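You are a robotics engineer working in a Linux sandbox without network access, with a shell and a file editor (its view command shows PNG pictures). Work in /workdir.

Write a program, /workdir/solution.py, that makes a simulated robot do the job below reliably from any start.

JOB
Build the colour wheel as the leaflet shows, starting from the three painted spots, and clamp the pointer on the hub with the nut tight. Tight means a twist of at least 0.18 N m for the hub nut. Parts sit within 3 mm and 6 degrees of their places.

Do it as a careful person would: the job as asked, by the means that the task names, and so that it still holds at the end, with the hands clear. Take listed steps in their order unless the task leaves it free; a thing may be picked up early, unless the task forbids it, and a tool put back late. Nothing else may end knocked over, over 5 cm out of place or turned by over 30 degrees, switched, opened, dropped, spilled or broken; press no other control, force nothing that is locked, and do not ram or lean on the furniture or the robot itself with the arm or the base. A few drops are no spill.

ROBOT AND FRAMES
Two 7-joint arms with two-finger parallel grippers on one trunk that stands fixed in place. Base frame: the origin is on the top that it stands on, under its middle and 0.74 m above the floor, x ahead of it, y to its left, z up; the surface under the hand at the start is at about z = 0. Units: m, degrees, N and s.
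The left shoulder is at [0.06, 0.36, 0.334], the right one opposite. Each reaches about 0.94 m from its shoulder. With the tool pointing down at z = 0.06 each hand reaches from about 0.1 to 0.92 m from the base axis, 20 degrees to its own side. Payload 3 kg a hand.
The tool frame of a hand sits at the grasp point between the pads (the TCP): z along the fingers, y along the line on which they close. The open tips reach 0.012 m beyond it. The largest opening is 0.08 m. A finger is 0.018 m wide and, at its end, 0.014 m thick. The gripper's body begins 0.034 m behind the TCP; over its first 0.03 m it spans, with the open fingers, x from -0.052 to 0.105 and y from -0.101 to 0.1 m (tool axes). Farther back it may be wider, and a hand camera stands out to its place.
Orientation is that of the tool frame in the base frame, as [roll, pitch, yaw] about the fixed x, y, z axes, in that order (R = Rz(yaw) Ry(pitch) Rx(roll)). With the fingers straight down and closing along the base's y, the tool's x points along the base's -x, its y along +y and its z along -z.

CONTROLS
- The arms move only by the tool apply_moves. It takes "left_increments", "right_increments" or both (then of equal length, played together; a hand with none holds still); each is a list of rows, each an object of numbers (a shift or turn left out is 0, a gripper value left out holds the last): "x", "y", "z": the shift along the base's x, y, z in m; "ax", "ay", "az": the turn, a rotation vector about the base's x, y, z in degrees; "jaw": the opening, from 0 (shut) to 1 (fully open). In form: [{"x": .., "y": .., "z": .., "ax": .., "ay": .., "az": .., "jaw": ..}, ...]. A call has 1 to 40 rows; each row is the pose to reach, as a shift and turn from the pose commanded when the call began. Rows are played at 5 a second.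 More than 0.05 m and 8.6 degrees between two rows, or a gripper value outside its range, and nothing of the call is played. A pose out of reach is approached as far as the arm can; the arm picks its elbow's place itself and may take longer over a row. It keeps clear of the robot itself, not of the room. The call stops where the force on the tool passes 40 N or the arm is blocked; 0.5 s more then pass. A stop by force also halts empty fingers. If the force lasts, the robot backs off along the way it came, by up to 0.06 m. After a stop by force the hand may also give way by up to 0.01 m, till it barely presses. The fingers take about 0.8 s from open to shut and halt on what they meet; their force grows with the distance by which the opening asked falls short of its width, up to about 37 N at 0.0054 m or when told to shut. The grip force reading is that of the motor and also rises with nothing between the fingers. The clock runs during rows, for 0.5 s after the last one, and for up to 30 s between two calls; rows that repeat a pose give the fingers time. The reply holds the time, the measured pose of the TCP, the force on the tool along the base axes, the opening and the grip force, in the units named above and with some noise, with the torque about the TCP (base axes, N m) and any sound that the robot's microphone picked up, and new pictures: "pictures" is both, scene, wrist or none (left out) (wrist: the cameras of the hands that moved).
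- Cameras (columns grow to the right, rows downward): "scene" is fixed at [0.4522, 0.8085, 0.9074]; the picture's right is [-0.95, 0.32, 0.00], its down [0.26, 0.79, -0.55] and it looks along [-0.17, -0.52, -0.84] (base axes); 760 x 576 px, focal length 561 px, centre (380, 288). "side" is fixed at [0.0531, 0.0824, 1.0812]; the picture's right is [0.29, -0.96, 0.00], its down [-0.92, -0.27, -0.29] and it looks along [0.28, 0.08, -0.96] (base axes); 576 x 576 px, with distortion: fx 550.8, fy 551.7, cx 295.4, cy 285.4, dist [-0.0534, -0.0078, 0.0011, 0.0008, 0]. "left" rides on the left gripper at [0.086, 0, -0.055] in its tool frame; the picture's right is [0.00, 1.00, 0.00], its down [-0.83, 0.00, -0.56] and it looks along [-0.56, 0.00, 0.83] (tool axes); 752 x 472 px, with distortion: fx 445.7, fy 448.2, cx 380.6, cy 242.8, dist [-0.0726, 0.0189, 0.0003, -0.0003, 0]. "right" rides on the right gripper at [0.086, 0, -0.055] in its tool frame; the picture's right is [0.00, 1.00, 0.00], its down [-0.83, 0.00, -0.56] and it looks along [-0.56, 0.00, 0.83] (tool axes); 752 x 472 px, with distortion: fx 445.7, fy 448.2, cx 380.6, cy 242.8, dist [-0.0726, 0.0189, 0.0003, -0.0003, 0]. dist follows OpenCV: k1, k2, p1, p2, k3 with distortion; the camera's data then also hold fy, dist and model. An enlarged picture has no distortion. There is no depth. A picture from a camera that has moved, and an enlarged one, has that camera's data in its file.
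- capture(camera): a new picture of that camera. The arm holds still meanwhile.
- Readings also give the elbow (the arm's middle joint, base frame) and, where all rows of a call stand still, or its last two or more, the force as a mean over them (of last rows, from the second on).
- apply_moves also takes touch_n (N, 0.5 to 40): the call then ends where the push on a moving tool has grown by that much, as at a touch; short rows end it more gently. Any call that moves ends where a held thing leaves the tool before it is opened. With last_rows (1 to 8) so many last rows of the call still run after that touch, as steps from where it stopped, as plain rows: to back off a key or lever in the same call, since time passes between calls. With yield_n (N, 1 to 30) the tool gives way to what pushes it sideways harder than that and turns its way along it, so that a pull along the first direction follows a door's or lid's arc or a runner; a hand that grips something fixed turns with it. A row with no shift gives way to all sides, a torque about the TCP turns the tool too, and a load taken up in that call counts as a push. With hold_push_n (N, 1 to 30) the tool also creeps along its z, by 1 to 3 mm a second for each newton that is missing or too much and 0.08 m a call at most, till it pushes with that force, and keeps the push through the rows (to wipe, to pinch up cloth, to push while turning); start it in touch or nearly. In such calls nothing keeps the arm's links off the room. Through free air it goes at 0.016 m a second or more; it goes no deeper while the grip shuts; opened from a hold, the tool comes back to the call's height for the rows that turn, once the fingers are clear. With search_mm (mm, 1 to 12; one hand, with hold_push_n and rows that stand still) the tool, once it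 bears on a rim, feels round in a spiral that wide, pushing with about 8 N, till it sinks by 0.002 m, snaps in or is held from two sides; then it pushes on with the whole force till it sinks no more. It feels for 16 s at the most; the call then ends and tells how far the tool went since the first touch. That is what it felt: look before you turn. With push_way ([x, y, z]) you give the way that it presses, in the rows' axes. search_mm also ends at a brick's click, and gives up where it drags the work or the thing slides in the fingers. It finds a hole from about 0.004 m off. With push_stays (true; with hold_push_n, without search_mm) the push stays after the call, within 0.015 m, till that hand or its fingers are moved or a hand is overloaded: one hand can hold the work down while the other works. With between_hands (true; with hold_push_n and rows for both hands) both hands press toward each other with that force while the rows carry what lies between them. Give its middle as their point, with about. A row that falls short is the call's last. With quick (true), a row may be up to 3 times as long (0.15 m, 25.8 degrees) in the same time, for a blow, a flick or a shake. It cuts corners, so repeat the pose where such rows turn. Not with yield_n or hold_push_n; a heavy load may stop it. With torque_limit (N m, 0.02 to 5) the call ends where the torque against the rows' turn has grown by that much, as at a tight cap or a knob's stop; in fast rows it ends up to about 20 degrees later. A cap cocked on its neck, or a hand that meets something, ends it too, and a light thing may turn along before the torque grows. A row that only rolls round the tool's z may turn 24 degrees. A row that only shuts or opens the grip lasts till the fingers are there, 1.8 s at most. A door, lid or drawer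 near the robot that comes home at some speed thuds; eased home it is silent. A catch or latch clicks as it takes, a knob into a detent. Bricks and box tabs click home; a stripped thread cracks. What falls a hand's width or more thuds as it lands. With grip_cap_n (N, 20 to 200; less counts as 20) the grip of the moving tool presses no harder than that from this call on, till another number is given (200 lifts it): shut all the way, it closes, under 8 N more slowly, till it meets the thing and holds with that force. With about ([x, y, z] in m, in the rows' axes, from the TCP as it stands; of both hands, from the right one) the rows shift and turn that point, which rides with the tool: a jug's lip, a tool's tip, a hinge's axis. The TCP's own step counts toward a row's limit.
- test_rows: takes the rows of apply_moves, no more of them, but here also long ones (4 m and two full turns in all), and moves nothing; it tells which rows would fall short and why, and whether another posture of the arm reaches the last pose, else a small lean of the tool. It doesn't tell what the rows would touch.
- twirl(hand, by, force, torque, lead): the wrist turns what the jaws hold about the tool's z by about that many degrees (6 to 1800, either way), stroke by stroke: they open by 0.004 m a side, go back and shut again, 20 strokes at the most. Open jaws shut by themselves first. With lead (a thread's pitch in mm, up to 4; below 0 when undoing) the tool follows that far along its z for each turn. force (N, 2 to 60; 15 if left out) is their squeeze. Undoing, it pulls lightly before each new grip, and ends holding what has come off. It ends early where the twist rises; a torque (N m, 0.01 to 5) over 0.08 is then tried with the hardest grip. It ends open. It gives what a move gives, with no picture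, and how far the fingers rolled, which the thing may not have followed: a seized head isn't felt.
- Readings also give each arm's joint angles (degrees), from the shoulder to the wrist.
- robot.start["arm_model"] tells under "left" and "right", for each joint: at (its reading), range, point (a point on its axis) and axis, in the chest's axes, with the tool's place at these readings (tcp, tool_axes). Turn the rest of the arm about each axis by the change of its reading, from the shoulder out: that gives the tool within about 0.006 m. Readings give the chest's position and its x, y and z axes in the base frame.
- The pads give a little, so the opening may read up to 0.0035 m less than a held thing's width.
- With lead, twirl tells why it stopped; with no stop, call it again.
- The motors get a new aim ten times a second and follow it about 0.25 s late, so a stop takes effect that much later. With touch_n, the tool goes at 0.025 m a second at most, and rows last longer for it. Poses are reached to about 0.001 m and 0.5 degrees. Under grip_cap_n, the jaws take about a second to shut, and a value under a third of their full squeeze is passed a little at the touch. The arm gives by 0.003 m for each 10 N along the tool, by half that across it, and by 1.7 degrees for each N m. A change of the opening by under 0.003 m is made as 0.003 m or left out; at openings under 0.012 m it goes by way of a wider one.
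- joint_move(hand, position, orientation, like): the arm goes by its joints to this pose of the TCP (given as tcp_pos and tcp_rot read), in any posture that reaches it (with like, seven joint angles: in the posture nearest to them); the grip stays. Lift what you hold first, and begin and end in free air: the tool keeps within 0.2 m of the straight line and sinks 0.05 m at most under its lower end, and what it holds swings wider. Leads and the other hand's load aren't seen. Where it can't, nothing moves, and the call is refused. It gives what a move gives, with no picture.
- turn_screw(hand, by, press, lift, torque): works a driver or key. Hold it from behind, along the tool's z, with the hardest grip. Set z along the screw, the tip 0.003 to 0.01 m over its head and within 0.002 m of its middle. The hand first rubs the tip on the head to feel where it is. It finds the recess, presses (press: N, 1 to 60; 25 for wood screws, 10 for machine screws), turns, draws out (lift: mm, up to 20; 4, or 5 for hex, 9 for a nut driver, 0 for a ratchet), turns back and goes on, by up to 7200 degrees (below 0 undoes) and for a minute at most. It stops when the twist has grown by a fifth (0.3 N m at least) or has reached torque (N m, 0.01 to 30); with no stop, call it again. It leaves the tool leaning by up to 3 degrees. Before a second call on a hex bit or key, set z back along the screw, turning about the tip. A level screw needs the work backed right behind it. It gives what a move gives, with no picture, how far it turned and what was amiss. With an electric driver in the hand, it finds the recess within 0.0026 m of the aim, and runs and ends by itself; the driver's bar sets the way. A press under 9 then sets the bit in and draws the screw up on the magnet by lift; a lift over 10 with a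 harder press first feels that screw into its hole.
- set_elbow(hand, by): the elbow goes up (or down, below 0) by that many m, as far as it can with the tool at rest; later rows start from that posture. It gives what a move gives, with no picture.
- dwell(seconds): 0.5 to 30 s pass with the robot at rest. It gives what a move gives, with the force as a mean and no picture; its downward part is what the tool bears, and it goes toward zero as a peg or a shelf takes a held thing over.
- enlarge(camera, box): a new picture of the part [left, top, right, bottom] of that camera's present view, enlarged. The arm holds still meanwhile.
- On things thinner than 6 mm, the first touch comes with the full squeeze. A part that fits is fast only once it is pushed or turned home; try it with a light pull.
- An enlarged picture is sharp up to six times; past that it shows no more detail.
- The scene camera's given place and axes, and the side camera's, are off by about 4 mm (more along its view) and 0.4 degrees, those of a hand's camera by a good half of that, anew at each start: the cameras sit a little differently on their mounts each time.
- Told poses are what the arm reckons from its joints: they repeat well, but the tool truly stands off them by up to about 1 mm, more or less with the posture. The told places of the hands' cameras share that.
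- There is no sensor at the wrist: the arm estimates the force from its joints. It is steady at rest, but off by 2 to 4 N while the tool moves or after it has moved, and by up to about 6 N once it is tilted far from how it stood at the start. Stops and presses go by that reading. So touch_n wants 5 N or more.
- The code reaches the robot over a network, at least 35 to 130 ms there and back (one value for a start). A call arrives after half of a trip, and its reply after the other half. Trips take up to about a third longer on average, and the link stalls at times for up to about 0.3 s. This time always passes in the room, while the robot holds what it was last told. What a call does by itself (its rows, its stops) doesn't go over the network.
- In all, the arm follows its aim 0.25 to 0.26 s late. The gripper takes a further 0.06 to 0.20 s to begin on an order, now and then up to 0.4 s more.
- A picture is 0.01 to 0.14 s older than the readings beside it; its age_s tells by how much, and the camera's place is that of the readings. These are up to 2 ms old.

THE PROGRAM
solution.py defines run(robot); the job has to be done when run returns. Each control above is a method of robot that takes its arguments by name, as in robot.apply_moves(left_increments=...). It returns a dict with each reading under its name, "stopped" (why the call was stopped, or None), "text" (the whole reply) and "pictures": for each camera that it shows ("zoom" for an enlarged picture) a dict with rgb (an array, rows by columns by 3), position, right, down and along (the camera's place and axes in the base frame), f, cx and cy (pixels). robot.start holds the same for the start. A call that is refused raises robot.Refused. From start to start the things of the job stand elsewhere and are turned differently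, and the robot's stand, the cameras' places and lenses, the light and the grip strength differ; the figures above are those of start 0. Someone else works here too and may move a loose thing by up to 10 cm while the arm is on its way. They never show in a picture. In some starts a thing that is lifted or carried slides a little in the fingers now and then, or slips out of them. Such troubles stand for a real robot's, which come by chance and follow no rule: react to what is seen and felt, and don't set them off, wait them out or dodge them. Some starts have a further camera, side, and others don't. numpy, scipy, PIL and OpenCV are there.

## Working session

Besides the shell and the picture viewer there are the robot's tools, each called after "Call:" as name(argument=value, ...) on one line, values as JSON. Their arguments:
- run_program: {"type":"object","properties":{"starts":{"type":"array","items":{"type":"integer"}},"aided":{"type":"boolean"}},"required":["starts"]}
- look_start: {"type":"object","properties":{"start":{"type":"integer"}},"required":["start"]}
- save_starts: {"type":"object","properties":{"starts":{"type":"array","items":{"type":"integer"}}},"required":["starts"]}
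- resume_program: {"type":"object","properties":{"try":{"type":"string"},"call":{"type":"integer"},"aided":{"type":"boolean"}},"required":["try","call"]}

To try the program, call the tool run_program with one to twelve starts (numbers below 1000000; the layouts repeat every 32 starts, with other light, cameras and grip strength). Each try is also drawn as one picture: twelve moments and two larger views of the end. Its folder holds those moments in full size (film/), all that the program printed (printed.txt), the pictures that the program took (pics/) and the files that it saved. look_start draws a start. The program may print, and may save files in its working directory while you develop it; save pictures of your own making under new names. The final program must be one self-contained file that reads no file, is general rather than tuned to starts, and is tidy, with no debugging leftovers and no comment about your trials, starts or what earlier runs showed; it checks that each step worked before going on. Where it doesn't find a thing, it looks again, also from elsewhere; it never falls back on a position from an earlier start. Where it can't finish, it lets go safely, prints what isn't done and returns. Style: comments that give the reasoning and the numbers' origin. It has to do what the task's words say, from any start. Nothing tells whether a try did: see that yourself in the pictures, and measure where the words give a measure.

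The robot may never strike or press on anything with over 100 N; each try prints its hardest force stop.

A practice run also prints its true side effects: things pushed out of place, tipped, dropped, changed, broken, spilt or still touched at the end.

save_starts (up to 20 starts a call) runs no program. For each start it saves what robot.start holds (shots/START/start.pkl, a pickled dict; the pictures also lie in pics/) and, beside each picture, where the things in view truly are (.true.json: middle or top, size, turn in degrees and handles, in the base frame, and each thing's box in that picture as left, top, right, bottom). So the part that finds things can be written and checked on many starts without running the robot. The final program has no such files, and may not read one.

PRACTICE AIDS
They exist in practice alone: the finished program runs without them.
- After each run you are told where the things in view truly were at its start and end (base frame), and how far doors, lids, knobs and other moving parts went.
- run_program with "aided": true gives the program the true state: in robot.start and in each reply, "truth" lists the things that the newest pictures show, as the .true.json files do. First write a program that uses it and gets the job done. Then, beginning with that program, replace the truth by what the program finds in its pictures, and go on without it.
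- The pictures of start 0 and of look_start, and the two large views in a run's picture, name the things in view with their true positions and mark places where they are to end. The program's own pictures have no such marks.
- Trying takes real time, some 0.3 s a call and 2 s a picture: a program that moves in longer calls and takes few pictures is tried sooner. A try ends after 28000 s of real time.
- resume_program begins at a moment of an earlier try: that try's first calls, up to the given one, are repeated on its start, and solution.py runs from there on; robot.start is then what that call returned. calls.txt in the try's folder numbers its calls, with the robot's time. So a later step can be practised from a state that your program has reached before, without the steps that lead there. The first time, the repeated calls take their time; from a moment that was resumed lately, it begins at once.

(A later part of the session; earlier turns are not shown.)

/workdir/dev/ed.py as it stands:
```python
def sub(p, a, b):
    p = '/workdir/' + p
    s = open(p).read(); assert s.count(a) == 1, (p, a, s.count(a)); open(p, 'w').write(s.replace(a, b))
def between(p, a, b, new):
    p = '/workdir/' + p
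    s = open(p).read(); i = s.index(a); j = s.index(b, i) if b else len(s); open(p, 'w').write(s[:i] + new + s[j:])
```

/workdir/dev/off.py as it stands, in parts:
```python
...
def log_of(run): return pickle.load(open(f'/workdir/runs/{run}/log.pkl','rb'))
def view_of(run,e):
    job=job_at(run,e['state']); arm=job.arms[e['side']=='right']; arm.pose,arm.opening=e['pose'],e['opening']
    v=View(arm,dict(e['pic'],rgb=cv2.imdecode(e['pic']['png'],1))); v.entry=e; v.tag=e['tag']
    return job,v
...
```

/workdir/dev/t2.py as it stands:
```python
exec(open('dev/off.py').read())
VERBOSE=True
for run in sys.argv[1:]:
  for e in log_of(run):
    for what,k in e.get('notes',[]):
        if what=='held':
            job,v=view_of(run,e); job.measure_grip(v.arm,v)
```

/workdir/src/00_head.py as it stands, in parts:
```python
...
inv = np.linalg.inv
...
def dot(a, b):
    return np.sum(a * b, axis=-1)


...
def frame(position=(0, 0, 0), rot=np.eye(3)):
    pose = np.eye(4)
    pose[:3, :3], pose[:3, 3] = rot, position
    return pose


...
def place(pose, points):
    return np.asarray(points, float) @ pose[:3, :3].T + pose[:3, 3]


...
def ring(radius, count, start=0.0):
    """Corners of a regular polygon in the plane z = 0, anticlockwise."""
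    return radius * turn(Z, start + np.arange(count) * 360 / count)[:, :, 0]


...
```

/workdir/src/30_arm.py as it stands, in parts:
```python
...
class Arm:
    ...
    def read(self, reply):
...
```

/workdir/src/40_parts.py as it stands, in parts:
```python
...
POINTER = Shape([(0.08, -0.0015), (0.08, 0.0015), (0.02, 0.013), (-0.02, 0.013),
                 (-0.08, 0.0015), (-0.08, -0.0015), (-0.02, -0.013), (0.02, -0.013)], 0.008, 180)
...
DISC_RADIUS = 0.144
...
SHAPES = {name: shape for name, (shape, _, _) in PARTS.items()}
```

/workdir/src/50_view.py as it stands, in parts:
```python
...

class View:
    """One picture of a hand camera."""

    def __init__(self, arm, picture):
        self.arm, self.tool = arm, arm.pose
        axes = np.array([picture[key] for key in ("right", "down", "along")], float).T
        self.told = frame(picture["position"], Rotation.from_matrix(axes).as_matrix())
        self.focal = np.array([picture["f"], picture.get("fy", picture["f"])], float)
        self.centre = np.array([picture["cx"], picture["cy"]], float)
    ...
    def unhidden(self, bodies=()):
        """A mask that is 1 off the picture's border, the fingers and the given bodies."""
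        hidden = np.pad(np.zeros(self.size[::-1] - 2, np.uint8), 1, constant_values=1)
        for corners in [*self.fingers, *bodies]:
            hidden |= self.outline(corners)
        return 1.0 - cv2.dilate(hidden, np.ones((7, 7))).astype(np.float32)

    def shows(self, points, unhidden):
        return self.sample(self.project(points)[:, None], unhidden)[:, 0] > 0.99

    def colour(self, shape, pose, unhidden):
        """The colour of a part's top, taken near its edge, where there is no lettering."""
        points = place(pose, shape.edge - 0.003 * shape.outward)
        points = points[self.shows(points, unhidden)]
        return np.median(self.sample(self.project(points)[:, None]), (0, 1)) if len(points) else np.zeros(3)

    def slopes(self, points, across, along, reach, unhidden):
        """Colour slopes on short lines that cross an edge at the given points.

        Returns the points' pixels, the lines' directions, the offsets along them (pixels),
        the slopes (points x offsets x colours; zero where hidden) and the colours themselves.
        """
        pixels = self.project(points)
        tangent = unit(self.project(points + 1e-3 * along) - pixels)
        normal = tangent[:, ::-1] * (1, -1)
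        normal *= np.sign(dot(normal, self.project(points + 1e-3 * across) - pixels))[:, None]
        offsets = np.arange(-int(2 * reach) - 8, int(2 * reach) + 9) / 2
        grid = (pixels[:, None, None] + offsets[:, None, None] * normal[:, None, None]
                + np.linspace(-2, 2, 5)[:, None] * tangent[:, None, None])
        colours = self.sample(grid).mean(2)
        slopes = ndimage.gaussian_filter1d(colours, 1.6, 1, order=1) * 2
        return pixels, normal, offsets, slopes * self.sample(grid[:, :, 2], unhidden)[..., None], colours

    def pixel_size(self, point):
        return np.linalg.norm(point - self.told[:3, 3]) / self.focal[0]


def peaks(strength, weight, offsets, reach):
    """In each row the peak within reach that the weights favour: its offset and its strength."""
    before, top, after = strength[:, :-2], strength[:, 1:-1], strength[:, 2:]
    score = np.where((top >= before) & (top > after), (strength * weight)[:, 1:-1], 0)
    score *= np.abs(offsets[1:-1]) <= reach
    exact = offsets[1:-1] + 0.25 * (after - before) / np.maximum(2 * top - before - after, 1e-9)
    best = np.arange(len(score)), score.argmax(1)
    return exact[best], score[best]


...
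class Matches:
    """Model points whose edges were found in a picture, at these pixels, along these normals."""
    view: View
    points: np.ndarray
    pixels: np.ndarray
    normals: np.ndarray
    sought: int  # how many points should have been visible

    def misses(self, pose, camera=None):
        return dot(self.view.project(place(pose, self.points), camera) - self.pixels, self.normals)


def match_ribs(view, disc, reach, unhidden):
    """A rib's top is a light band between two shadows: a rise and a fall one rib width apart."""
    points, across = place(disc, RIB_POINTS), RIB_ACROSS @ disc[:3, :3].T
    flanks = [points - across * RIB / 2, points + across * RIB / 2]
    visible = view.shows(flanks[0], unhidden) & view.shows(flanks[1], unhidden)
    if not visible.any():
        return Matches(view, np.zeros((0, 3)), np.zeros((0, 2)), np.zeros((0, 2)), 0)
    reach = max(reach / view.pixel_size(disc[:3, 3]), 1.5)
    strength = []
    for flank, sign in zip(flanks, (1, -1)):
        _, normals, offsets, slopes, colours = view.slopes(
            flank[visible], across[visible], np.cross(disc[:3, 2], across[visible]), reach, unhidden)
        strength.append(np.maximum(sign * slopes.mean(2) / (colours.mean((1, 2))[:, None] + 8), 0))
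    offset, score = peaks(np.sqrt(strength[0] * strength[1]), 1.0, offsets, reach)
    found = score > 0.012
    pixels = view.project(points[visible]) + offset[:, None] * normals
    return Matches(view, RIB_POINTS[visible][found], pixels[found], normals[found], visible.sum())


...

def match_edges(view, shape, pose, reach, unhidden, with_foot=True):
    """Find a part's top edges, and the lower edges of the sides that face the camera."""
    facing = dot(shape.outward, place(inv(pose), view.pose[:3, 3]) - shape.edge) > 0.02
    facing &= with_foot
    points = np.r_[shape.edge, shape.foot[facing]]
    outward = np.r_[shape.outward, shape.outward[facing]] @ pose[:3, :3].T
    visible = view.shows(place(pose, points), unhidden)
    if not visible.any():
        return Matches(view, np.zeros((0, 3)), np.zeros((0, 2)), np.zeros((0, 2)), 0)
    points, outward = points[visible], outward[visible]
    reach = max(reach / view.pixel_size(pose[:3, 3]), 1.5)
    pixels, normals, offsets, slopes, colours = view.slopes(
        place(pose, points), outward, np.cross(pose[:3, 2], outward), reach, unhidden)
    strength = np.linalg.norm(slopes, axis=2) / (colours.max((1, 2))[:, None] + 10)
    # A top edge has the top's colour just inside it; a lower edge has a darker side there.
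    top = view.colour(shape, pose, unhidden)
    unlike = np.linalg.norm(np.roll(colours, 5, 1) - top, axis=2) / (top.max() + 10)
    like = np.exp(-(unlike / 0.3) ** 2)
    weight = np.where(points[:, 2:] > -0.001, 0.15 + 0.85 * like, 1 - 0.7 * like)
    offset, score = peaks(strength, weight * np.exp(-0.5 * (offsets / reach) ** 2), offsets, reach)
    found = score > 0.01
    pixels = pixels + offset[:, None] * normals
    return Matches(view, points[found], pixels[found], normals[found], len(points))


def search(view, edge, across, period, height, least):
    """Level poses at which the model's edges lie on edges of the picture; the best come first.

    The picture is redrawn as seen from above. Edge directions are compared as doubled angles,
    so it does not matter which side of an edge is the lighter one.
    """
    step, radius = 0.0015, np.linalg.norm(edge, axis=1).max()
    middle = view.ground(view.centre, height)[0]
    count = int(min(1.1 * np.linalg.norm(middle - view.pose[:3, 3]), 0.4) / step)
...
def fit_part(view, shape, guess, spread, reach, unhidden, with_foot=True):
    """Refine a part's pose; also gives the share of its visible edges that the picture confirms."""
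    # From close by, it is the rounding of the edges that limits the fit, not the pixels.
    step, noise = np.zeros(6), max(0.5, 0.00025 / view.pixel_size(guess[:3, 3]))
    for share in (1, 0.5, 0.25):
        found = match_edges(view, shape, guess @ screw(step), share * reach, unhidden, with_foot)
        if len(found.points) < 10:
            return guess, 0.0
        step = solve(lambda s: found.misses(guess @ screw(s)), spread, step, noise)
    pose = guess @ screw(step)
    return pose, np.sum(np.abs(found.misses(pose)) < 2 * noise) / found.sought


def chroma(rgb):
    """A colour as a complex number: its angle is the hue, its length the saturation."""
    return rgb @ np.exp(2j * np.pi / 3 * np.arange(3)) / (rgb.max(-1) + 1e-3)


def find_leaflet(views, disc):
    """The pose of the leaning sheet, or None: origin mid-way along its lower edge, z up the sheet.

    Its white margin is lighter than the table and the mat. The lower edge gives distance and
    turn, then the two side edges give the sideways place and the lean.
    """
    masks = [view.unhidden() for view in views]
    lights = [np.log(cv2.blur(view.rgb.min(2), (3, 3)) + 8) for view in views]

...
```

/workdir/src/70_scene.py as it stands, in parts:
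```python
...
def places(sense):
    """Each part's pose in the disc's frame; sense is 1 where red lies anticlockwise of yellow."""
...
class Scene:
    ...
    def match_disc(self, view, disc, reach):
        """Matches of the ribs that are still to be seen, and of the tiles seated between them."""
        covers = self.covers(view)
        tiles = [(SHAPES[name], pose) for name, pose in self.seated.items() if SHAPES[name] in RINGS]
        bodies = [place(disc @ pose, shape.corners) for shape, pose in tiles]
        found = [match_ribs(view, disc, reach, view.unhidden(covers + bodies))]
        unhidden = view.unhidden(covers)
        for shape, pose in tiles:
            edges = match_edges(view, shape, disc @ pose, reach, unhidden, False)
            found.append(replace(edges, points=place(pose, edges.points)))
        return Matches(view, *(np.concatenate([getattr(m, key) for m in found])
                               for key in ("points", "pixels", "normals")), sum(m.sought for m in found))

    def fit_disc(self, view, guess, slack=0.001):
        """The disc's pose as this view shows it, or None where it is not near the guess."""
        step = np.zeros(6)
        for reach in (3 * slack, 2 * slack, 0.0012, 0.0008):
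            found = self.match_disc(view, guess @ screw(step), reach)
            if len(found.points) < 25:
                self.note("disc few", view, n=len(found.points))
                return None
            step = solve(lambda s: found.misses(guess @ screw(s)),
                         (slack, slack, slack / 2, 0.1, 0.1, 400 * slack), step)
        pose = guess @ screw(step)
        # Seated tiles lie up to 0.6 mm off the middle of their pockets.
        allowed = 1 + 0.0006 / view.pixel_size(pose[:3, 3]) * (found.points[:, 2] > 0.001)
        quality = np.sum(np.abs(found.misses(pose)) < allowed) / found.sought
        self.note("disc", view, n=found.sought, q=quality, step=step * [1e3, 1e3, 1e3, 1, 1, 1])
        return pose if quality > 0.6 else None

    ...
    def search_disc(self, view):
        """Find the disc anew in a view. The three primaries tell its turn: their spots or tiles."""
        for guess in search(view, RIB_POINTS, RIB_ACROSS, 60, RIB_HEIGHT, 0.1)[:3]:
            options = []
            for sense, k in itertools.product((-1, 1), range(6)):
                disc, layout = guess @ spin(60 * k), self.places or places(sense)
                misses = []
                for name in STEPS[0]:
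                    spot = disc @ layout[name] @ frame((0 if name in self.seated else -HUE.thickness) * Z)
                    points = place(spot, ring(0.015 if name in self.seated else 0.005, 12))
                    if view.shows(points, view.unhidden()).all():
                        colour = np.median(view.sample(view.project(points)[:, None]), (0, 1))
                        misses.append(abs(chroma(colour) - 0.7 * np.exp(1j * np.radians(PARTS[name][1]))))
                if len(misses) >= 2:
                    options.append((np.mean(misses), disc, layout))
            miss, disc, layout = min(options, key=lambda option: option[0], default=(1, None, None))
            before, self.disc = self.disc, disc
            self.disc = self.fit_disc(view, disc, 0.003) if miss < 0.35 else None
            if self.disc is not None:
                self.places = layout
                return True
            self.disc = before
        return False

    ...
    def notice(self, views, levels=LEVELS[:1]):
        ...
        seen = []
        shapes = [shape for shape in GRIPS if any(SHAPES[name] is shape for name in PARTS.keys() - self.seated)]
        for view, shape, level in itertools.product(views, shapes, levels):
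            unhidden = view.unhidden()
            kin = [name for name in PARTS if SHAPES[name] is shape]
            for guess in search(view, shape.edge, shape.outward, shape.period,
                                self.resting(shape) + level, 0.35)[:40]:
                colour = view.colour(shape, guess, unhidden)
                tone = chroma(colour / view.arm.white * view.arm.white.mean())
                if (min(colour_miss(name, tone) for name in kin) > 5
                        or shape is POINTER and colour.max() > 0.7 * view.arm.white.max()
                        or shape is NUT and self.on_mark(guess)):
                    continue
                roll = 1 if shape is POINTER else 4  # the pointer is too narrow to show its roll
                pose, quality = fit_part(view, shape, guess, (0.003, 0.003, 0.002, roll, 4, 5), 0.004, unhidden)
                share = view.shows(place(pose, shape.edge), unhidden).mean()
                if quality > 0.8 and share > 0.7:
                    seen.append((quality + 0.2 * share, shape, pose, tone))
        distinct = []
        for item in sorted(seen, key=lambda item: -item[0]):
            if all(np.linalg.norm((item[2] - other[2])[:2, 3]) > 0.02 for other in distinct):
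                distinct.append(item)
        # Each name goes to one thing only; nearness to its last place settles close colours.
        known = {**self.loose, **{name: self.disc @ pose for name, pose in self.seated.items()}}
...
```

View /workdir/dev/o.png

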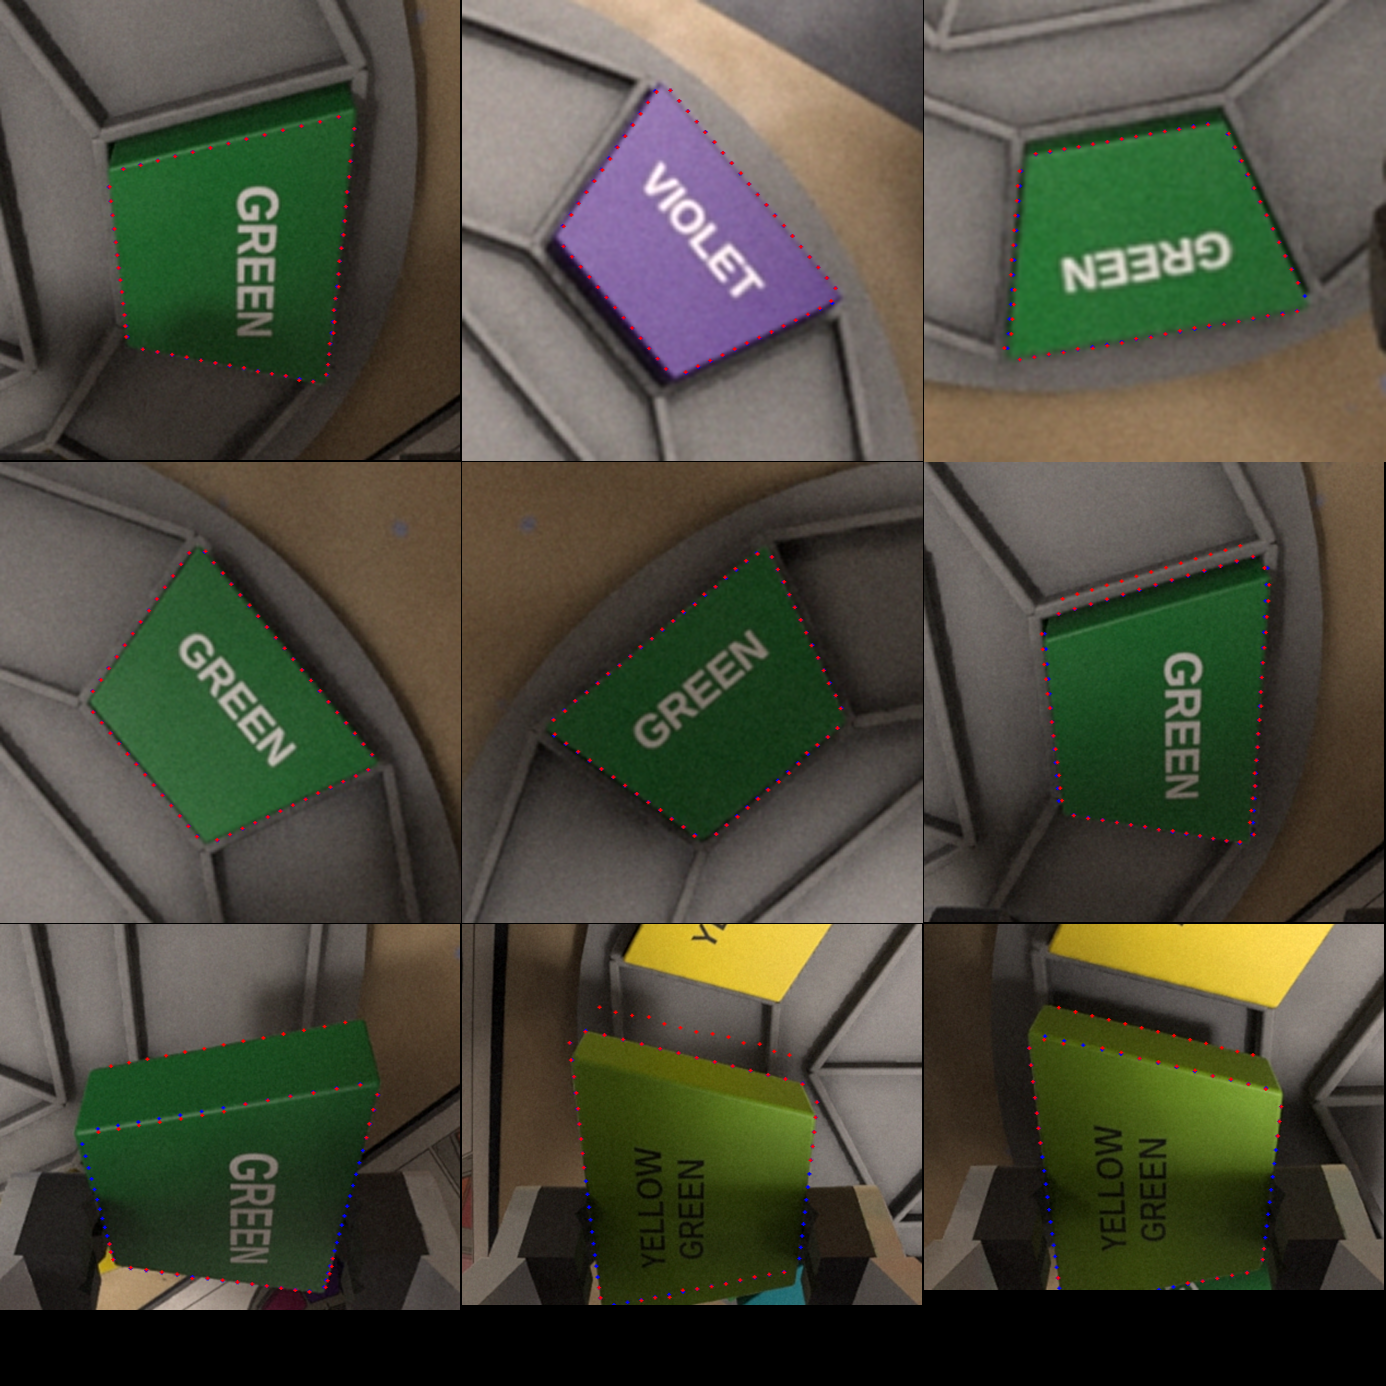

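```bash
cd /workdir && python3 - <<'E'
exec(open('dev/ed.py').read())
p='src/50_view.py'
sub(p,'''    def slopes(self,''','''    def tone(self, rgb):
        """A colour as a complex number, freed of the camera's cast: hue as angle, saturation as length."""
        rgb = rgb / self.arm.white * self.arm.white.mean()
        return rgb @ np.exp(2j * np.pi / 3 * np.arange(3)) / (rgb.max(-1) + 1)

    def slopes(self,''')
between(p,"def chroma(rgb):","def find_leaflet","")
sub(p,'''    sought: int  # how many points should have been visible
''','''    sought: int           # how many telling points should have been visible
    telling: np.ndarray   # which of the points found are of that kind
''')
between(p,"def match_edges(","def search(",'''def match_edges(view, shape, pose, reach, unhidden, with_foot=True):
    """Find a part's top edges, and the lower edges of the sides that face the camera.

    Only the outline is telling: the edge between the top and a side is often too faint to see.
    """
    facing = dot(shape.outward, place(inv(pose), view.pose[:3, 3]) - shape.edge) > 0.02
    facing &= with_foot
    points = np.r_[shape.edge, shape.foot[facing]]
    outward = np.r_[shape.outward, shape.outward[facing]] @ pose[:3, :3].T
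    telling = np.r_[~facing, facing[facing]]
    visible = view.shows(place(pose, points), unhidden)
    if not visible.any():
        return Matches.none(view)
    points, outward, telling = points[visible], outward[visible], telling[visible]
    reach = max(reach / view.pixel_size(pose[:3, 3]), 1.5)
    pixels, normals, offsets, slopes, colours = view.slopes(
        place(pose, points), outward, np.cross(pose[:3, 2], outward), reach, unhidden)
    strength = np.linalg.norm(slopes, axis=2) / (colours.max((1, 2))[:, None] + 10)
    # A top edge has the top's colour just inside it; a lower edge has a darker side there.
    top, inside = view.colour(shape, pose, unhidden), np.roll(colours, 5, 1)
    like = np.exp(-(np.linalg.norm(inside - top, axis=2) / (top.max() + 10) / 0.3) ** 2)
    weight = np.where(points[:, 2:] > -0.001, 0.15 + 0.85 * like, 1 - 0.7 * like)
    if shape is not POINTER:  # in light and shade alike, some of the part's hue is left
        weight *= np.clip(2.5 * (view.tone(inside) / (view.tone(top) + 1e-6)).real - 0.25, 0, 1)
    offset, raw = peaks(strength, weight * np.exp(-0.5 * (offsets / reach) ** 2), offsets, reach)
    found = raw > FAINT
    view.dbg = raw, telling
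    pixels = pixels + offset[:, None] * normals
    return Matches(view, points[found], pixels[found], normals[found], telling.sum(), telling[found])


''')
sub(p,'''    """In each row the peak within reach that the weights favour: its offset and its strength."""''','''    """In each row the peak within reach that the weights favour: its offset and its own strength."""''')
sub(p,'''    return exact[best], score[best]
''','''    return exact[best], np.where(score[best] > 0.05 * top[best], top[best], 0)
''')
sub(p,'''    def misses(self, pose, camera=None):''','''    @classmethod
    def none(cls, view):
        return cls(view, np.zeros((0, 3)), np.zeros((0, 2)), np.zeros((0, 2)), 0, np.zeros(0, bool))

    def confirmed(self, pose, tolerance):
        """The share of the telling points that lie within so many pixels of their places."""
        return np.sum(self.telling & (np.abs(self.misses(pose)) < tolerance)) / max(self.sought, 1)

    def misses(self, pose, camera=None):''')
sub(p,"        return Matches(view, np.zeros((0, 3)), np.zeros((0, 2)), np.zeros((0, 2)), 0)\n","        return Matches.none(view)\n")
sub(p,"normals[found], visible.sum())","normals[found], visible.sum(), found[found])")
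sub(p,"    return pose, np.sum(np.abs(found.misses(pose)) < 2 * noise) / found.sought\n","    return pose, found.confirmed(pose, 2 * noise)\n")
sub(p,"class View:","FAINT = 0.02  # a weaker change of colour from pixel to pixel, as a share, may be mere grain\n\n\nclass View:")
p='src/70_scene.py'
sub(p,'''for key in ("points", "pixels", "normals")), sum(m.sought for m in found))''','''for key in ("points", "pixels", "normals")),
                       sum(m.sought for m in found), np.concatenate([m.telling for m in found]))''')
sub(p,"quality = np.sum(np.abs(found.misses(pose)) < allowed) / found.sought","quality = found.confirmed(pose, allowed)")
sub(p,"abs(chroma(colour) - 0.7","abs(view.tone(colour) - 0.7")
sub(p,"tone = chroma(colour / view.arm.white * view.arm.white.mean())","tone = view.tone(colour)")
sub(p,'''                pose, quality = fit_part(view, shape, guess, (0.003, 0.003, 0.002, roll, 4, 5), 0.004, unhidden)
''','''                local = place(inv(self.disc), guess[:3, 3])
                sunk = np.hypot(*local[:2]) < DISC_RADIUS and local[2] < shape.thickness - 0.002
                pose, quality = fit_part(view, shape, guess, (0.003, 0.003, 0.002, roll, 4, 5), 0.004,
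                                         unhidden, not sunk)
''')
E
cat > dev/t4.py <<'E'
exec(open('dev/off.py').read())
run=sys.argv[1]; T=[];F=[]
for e in log_of(run):
    for what,k in e.get('notes',[]):
        if what in('held','pick') and k['pose'] is not None:
            job,v=view_of(run,e); sh=SHAPES[k['name']]; u=v.unhidden()
            match_edges(v,sh,k['pose'],0.00075,u); r,t=v.dbg; T+=list(r[t])
            for d in ring(0.005,4,45):
                match_edges(v,sh,k['pose']@frame(d),0.00075,u); r,t=v.dbg; F+=list(r[t])
for th in (0.01,0.015,0.02,0.025,0.03,0.04,0.05): print(th,np.mean(np.array(T)>th).round(3),np.mean(np.array(F)>th).round(3))
E
python3 dev/t4.py 023_start10; python3 dev/t2.py 023_start10 | sed 's/pose=([^)]*) //'
```

```text
0.01 0.991 0.682
0.015 0.991 0.564
0.02 0.99 0.448
0.025 0.989 0.347
0.03 0.989 0.266
0.04 0.985 0.166
0.05 0.981 0.115
    held name=red q=1.00 first=0 d=[-1.12 -0.08 0.49 1.09 0.05 0.19]
    held name=red q=1.00 first=0 d=[0.53 0.08 -0.44 -1.10 -0.05 -0.29]
    held name=blue q=0.95 first=0 d=[0.08 -1.19 0.16 0.71 -0.27 0.24]
    held name=blue q=1.00 first=0 d=[-0.01 -0.33 -0.36 -0.76 -0.12 -0.11]
    held name=yellow q=0.97 first=0 d=[0.43 -0.21 -0.06 0.49 0.05 0.02]
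    held name=yellow q=1.00 first=0 d=[0.23 0.11 -0.44 -0.79 -0.10 -0.28]
    held name=orange q=1.00 first=0 d=[-0.10 0.11 0.77 -0.89 0.01 -0.21]
    held name=orange q=1.00 first=0 d=[0.23 0.17 0.01 -0.41 0.04 0.15]
    held name=violet q=1.00 first=0 d=[-0.65 -0.57 -0.86 -1.04 -0.17 -0.32]
    held name=violet q=0.97 first=0 d=[-0.27 -0.20 0.71 -0.25 -0.04 -0.22]
    held name=green q=1.00 first=0 d=[0.26 0.05 -0.65 1.49 -0.16 0.30]
    held name=green q=0.97 first=0 d=[0.08 0.32 -0.14 0.28 -0.06 0.33]
    held name=green q=0.97 first=5 d=[0.58 -5.02 -0.71 7.02 -0.41 0.46]
    held name=green q=1.00 first=0 d=[-0.36 0.77 0.23 0.42 0.13 0.55]
    held name=yellow-orange q=1.00 first=0 d=[0.55 -0.60 -0.10 0.34 0.24 0.13]
    held name=yellow-orange q=1.00 first=0 d=[-0.09 0.42 -0.35 -0.55 -0.06 -0.24]
    held name=red-orange q=1.00 first=0 d=[-0.05 -0.16 0.15 1.23 0.05 0.27]
    held name=red-orange q=1.00 first=0 d=[0.09 0.43 -0.60 -1.27 0.04 -0.22]
    held name=red-violet q=1.00 first=0 d=[-0.62 0.11 0.08 0.93 0.03 0.27]
    held name=red-violet q=0.97 first=0 d=[-0.01 0.62 0.23 0.53 -0.00 0.16]
    held name=blue-violet q=1.00 first=0 d=[-0.27 -0.27 0.29 -0.31 0.02 -0.42]
    held name=blue-violet q=1.00 first=0 d=[0.04 -0.08 0.21 -0.13 0.04 -0.16]
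    held name=blue-green q=1.00 first=0 d=[0.17 -0.65 0.07 0.59 0.27 0.41]
    held name=blue-green q=0.95 first=0 d=[-0.05 -0.01 0.07 0.13 0.14 -0.18]
    held name=yellow-green q=1.00 first=0 d=[0.45 0.58 0.61 -0.04 -0.01 0.04]
    held name=yellow-green q=1.00 first=5 d=[0.22 5.28 0.32 -0.49 0.05 -0.08]
    held name=primrose q=1.00 first=0 d=[0.62 -0.33 0.19 1.28 0.10 0.05]
    held name=primrose q=0.96 first=0 d=[0.04 -0.26 -0.29 -1.32 -0.32 -0.21]
    held name=peach q=0.93 first=0 d=[-0.02 0.41 0.08 0.88 0.00 -0.07]
    held name=peach q=1.00 first=0 d=[0.29 0.24 0.23 0.05 0.01 0.03]
    held name=rose q=1.00 first=0 d=[-0.39 0.37 0.42 1.18 0.09 -0.27]
    held name=rose q=1.00 first=0 d=[0.14 0.31 0.61 0.40 -0.05 0.17]
    held name=lilac q=1.00 first=0 d=[-0.11 -0.14 -0.38 0.63 0.18 0.00]
    held name=lilac q=1.00 first=0 d=[-0.38 0.21 -0.03 -0.11 0.19 0.04]
    held name=sky q=1.00 first=0 d=[-0.04 -1.07 -0.36 -0.04 -0.16 0.07]
    held name=sky q=1.00 first=0 d=[-0.14 -0.12 -0.35 -0.08 -0.03 -0.05]
    held name=mint q=1.00 first=0 d=[0.21 -0.62 0.95 1.45 0.14 0.04]
    held name=mint q=1.00 first=0 d=[0.30 -0.11 0.20 0.09 -0.05 0.24]
    held name=pointer q=1.00 first=0 d=[-0.35 -0.02 -0.15 -0.03 0.14 0.27]
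    held name=pointer q=1.00 first=0 d=[-0.04 0.20 0.02 -0.06 -0.08 0.07]
    held name=pointer q=0.98 first=0 d=[-0.03 -1.06 0.12 -0.01 0.11 0.15]
    held name=pointer q=0.98 first=0 d=[0.13 0.12 0.33 0.01 -0.15 0.03]
```

```bash
cd /workdir && ls -la src dev && wc -l src/*.py && cat src/00_head.py src/10_kin.py src/20_room.py
```

```text
dev:
total 2132
drwxr-xr-x 3 agent agent    4096 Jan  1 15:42 .
drwxr-xr-x 9 agent agent    4096 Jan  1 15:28 ..
-rw-r--r-- 1 agent agent     424 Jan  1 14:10 build.py
-rw-r--r-- 1 agent agent    4163 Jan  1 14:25 cal.pkl
-rw-r--r-- 1 agent agent     534 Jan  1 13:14 cal005.pkl
-rw-r--r-- 1 agent agent     313 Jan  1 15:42 ed.py
-rw-r--r-- 1 agent agent    1486 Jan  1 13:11 ex.py
-rw-r--r-- 1 agent agent    2530 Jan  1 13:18 lib.py
-rw-r--r-- 1 agent agent     990 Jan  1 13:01 mont.py
-rw-r--r-- 1 agent agent 2040901 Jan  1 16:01 o.png
-rw-r--r-- 1 agent agent    2379 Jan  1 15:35 off.py
-rw-r--r-- 1 agent agent      15 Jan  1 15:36 resume.txt
drwxr-xr-x 2 agent agent    4096 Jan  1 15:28 src_bak1
-rw-r--r-- 1 agent agent    2477 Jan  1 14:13 survey_tail.py
-rw-r--r-- 1 agent agent     984 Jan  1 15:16 t1.py
-rw-r--r-- 1 agent agent    1250 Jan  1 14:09 t10.py
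-rw-r--r-- 1 agent agent     216 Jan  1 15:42 t2.py
-rw-r--r-- 1 agent agent     702 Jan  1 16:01 t3.py
-rw-r--r-- 1 agent agent     580 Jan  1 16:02 t4.py
-rw-r--r-- 1 agent agent     806 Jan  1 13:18 t5.py
-rw-r--r-- 1 agent agent     641 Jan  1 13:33 t6.py
-rw-r--r-- 1 agent agent     966 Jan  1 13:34 t7.py
-rw-r--r-- 1 agent agent     985 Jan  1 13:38 t8.py
-rw-r--r-- 1 agent agent     860 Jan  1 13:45 t9.py
-rw-r--r-- 1 agent agent    4209 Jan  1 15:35 tail.py
-rw-r--r-- 1 agent agent     631 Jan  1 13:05 tile.py
-rw-r--r-- 1 agent agent    1280 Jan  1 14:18 v1.py
-rw-r--r-- 1 agent agent     413 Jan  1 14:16 v2.py
-rw-r--r-- 1 agent agent    2730 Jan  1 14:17 v3.py
-rw-r--r-- 1 agent agent    1897 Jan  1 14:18 v4.py
-rw-r--r-- 1 agent agent    1276 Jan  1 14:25 v5.py
-rw-r--r-- 1 agent agent    1870 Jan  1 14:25 v6.py
-rw-r--r-- 1 agent agent     924 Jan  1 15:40 x1.py

src:
total 104
drwxr-xr-x 2 agent agent  4096 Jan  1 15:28 .
drwxr-xr-x 9 agent agent  4096 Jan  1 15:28 ..
-rw-r--r-- 1 agent agent  2861 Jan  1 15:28 00_head.py
-rw-r--r-- 1 agent agent  4008 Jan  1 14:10 10_kin.py
-rw-r--r-- 1 agent agent  3375 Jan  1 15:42 20_room.py
-rw-r--r-- 1 agent agent 11018 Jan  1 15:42 30_arm.py
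-rw-r--r-- 1 agent agent  3861 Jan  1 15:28 40_parts.py
-rw-r--r-- 1 agent agent 14585 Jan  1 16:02 50_view.py
-rw-r--r-- 1 agent agent  2438 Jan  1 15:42 60_grips.py
-rw-r--r-- 1 agent agent 17517 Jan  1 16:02 70_scene.py
-rw-r--r-- 1 agent agent 19620 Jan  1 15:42 80_job.py
-rw-r--r-- 1 agent agent  4684 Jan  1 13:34 old_kin.txt
  105 src/00_head.py
   79 src/10_kin.py
   78 src/20_room.py
  214 src/30_arm.py
   78 src/40_parts.py
  269 src/50_view.py
   48 src/60_grips.py
  301 src/70_scene.py
  370 src/80_job.py
 1542 total
"""Build the colour wheel: 18 tiles into the disc's pockets, then the pointer and the nut.

All measuring is done with the hand cameras, by fitting models of the parts to the pictures.
Poses are 4 x 4 matrices in the base frame; lengths are in metres and angles in degrees.
"""
import itertools
from collections import Counter
from dataclasses import dataclass, replace

import cv2
import numpy as np
from scipy import ndimage
from scipy.optimize import least_squares, linear_sum_assignment
from scipy.spatial import ConvexHull
from scipy.spatial.transform import Rotation


class Stuck(Exception):
    """The job cannot be carried on; the message says why."""


class Setback(Exception):
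    """A move or a grip did not work out: take stock and plan anew."""


# ---------------------------------------------------------------------------- geometry

X, Y, Z = np.eye(3)
inv = np.linalg.inv


def unit(v):
    return v / np.maximum(np.linalg.norm(v, axis=-1, keepdims=True), 1e-12)


def dot(a, b):
    return np.sum(a * b, axis=-1)


def wrap(degrees, period=360.0):
    return (degrees + period / 2) % period - period / 2


def turn(axis, degrees):
    """Rotation matrices about one unit axis, for one angle or an array of them."""
    a = np.radians(np.asarray(degrees, float))[..., None, None]
    k = np.cross(np.eye(3), axis)
    return np.eye(3) + np.sin(a) * k + (1 - np.cos(a)) * (k @ k)


def angle_about(axis, a, b):
    """The turn about an axis that brings vector a round to vector b."""
    return np.degrees(np.arctan2(dot(axis, np.cross(a, b)),
                                 dot(a, b) - dot(axis, a) * dot(axis, b)))


def frame(position=(0, 0, 0), rot=np.eye(3)):
    pose = np.eye(4)
    pose[:3, :3], pose[:3, 3] = rot, position
    return pose


def spin(degrees, axis=Z):
    return frame(rot=turn(axis, degrees))


def screw(step):
    """The pose for a shift (first three numbers) and a rotation vector in degrees (last three)."""
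    return frame(step[:3], cv2.Rodrigues(np.radians(step[3:6]))[0])


def unscrew(pose):
    return np.r_[pose[:3, 3], Rotation.from_matrix(pose[:3, :3]).as_rotvec(degrees=True)]


def place(pose, points):
    return np.asarray(points, float) @ pose[:3, :3].T + pose[:3, 3]


def raised(pose, height):
    return frame(height * Z) @ pose


def heading(pose):
    return np.degrees(np.arctan2(pose[1, 0], pose[0, 0]))


def slant(pose):
    """How far a pose's z axis is from the vertical."""
    return np.degrees(np.arccos(min(abs(pose[2, 2]), 1.0)))


def distance(a, b):
    return np.linalg.norm(a[:3, 3] - b[:3, 3])


def ring(radius, count, start=0.0):
    """Corners of a regular polygon in the plane z = 0, anticlockwise."""
    return radius * turn(Z, start + np.arange(count) * 360 / count)[:, :, 0]


def lattice(xs, ys, zs):
    return np.array(list(itertools.product(xs, ys, zs)), float)


# ---------------------------------------------------------------------------- kinematics

class Chain:
    """Forward and closed-form inverse kinematics of one arm, from robot.start["arm_model"]."""

    def __init__(self, model, chest, chest_axes):
        axes = np.array(chest_axes, float)
        self.at = np.array(model["at"], float)
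        self.low, self.high = np.array(model["range"], float).T
        self.points = chest + np.array(model["point"], float) @ axes
        self.axes = unit(np.array(model["axis"], float) @ axes)
        self.tcp = chest + np.array(model["tcp"], float) @ axes
        tool = (np.array(model["tool_axes"], float) @ axes).T
        self.tool = Rotation.from_matrix(tool).as_matrix()
        self.shoulder, self.elbow, self.wrist = self.points[[1, 3, 5]]
        self.upper = np.linalg.norm(self.elbow - self.shoulder)
        self.fore = np.linalg.norm(self.wrist - self.elbow)

    def links(self, q):
        """For postures q (n x 7): how each link has moved since the start (n x 7 x 4 x 4)."""
        q = np.atleast_2d(q)
        moved = np.tile(np.eye(4), (len(q), 7, 1, 1))
        for j in range(7):
            own = turn(self.axes[j], q[:, j] - self.at[j])
            moved[:, j, :3, :3], moved[:, j, :3, 3] = own, self.points[j] - own @ self.points[j]
            if j:
                moved[:, j] = moved[:, j - 1] @ moved[:, j]
        return moved

    def forward(self, q):
        return self.links(q)[:, 6] @ frame(self.tcp, self.tool)

    def inverse(self, pose, step=2.0):
        """All postures for a tool pose, sampled over the one free motion of seven joints.

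        The pose and a value of joint 7 fix the wrist. Its distance from the shoulder gives
        joint 4, the direction to the shoulder joints 5 and 6, and what is left joints 1 to 3.
        """
        ax = self.axes
        hand = pose[:3, :3] @ self.tool.T
        q7 = np.arange(self.low[6] + 1, self.high[6], step)
        back7 = turn(ax[6], self.at[6] - q7)
        offset = self.points[6] + back7 @ (self.wrist - self.points[6]) - self.tcp
        wrist = pose[:3, 3] + offset @ hand.T
        span = np.linalg.norm(self.shoulder - wrist, axis=1)
        cosine = (self.upper ** 2 + self.fore ** 2 - span ** 2) / (2 * self.upper * self.fore)
        keep = np.abs(cosine) < 1
        q7, link6, wrist = q7[keep], hand @ back7[keep], wrist[keep]
        bend = angle_about(ax[3], self.shoulder - self.elbow, self.wrist - self.elbow)
        d4 = np.sign(bend) * np.degrees(np.arccos(cosine[keep])) - bend
        seen4 = self.elbow + turn(ax[3], -d4) @ (self.shoulder - self.elbow) - self.wrist
        seen6 = np.einsum("nji,nj->ni", link6, self.shoulder - wrist)
        found = []
        for d5, d6, ok in two_turns(ax[4], ax[5], unit(seen6), unit(seen4)):
            link3 = link6 @ turn(ax[5], -d6) @ turn(ax[4], -d5) @ turn(ax[3], -d4)
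            for d1, d2, fine in two_turns(ax[0], ax[1], ax[2], link3 @ ax[2]):
                rest = turn(ax[1], -d2) @ turn(ax[0], -d1) @ link3
                d3 = angle_about(ax[2], ax[3], rest @ ax[3])
                q = self.at + np.stack([d1, d2, d3, d4, d5, d6, q7 - self.at[6]], 1)
                found.append(q[ok & fine])
        middle = (self.low + self.high) / 2
        q = middle + wrap(np.concatenate(found) - middle)
        return q[self.slack(q) > 0]

    def slack(self, q):
        """Degrees left to the nearest joint limit."""
        return np.minimum(q - self.low, self.high - q).min(-1)


def two_turns(first, second, start, goal):
    """Both pairs of angles with turn(first) @ turn(second) @ start = goal, for square axes."""
    a, b = dot(goal, first), dot(start, second)
    rest = 1 - a * a - b * b
    for sign in (1, -1):
        between = (a[..., None] * first + np.asarray(b)[..., None] * second
                   + sign * np.sqrt(np.maximum(rest, 0))[..., None] * np.cross(first, second))
        yield angle_about(first, between, goal), angle_about(second, start, between), rest > 0


# ---------------------------------------------------------------------------- obstacles

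class Solid:
    """A convex obstacle, the hull of some corners, grown by a margin."""

    def __init__(self, corners, margin=0.0):
        self.planes = np.unique(ConvexHull(corners).equations.round(6), axis=0)
        self.margin = margin
        self.low, self.high = np.min(corners, 0), np.max(corners, 0)

    def gap(self, points):
        return (points @ self.planes[:, :3].T + self.planes[:, 3]).max(-1) - self.margin


class Rod:
    """An obstacle made of all points within a radius of a line piece."""

    def __init__(self, start, end, radius):
        self.start, self.along = np.array(start, float), np.subtract(end, start)
        self.margin = radius
        self.low, self.high = np.minimum(start, end), np.maximum(start, end)

    def gap(self, points):
        share = np.clip((points - self.start) @ self.along / dot(self.along, self.along), 0, 1)
        return np.linalg.norm(points - self.start - share[..., None] * self.along, axis=-1) - self.margin


AMPLE = 0.03  # gaps wider than this are all equally good


def clearance(room, points, radii=0.0):
    """The smallest gap of each row of balls (rows x balls x 3) to any obstacle, at most AMPLE."""
    radii = np.broadcast_to(radii, points.shape[:2])
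    low, high = points - (radii + AMPLE)[..., None], points + (radii + AMPLE)[..., None]
    least = np.full(points.shape[:2], AMPLE)
    for thing in room:
        near = ((high > thing.low - thing.margin) & (low < thing.high + thing.margin)).all(-1)
        if near.any():
            least[near] = np.minimum(least[near], thing.gap(points[near]) - radii[near])
    return least.min(1)


# The robot's own camera mast and its foot bracket stand between the arms and lean backwards.
MAST = [Rod((0.01, 0, 0), (0.01, 0, 0.05), 0.055), Rod((0.02, 0, 0), (-0.2, 0, 1.1), 0.06),
        Rod((0.055, 0, 0.105), (-0.1, 0, 0.105), 0.04)]
# The arms stay over the table, where the room's other furniture is not.
FENCE = [Solid(lattice((-2, 2), (0.92, 2), (-1, 2))), Solid(lattice((-2, 2), (-2, -0.8), (-1, 2))),
         Solid(lattice((-2, -0.28), (-2, 2), (-1, 2)))]

# Points on the hand in the tool frame: palm, body, the box on its back and the camera.
HAND = np.concatenate([
    lattice((-0.02, 0, 0.02), np.linspace(-0.092, 0.092, 11), [-0.034]),
    lattice((-0.024, 0.024), np.linspace(-0.101, 0.101, 9), (-0.043, -0.075, -0.11)),
    lattice((-0.052,), (-0.015, 0.015), (-0.045, -0.083)),
    lattice((0.045, 0.07, 0.105), (-0.014, 0.014), (-0.048, -0.082))])
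TIP = 0.012      # the finger tips lie this far beyond the TCP
FULL_JAW = 0.08
# One finger, its pad in the plane y = 0: 18 x 14.3 mm at the tip, thicker towards the palm.
FINGER = np.concatenate([
    lattice(np.linspace(-0.009, 0.009, 5), np.linspace(0, 0.0143, 4), [TIP]),
    lattice((-0.009, 0, 0.009), (0, 0.0143), [-0.0055]),
    lattice((-0.0105, 0, 0.0105), (0, 0.0253), (-0.022, -0.034))])


def fingers(opening):
    one = FINGER + opening / 2 * Y
    return one, one * (1, -1, 1)


def hand_points(opening, load=None):
    return np.concatenate([HAND, *fingers(opening)] + ([] if load is None else [load]))


def hand_clearance(room, poses, points):
    poses = np.asarray(poses)
    return clearance(room, points @ poses[:, :3, :3].transpose(0, 2, 1) + poses[:, None, :3, 3])
```

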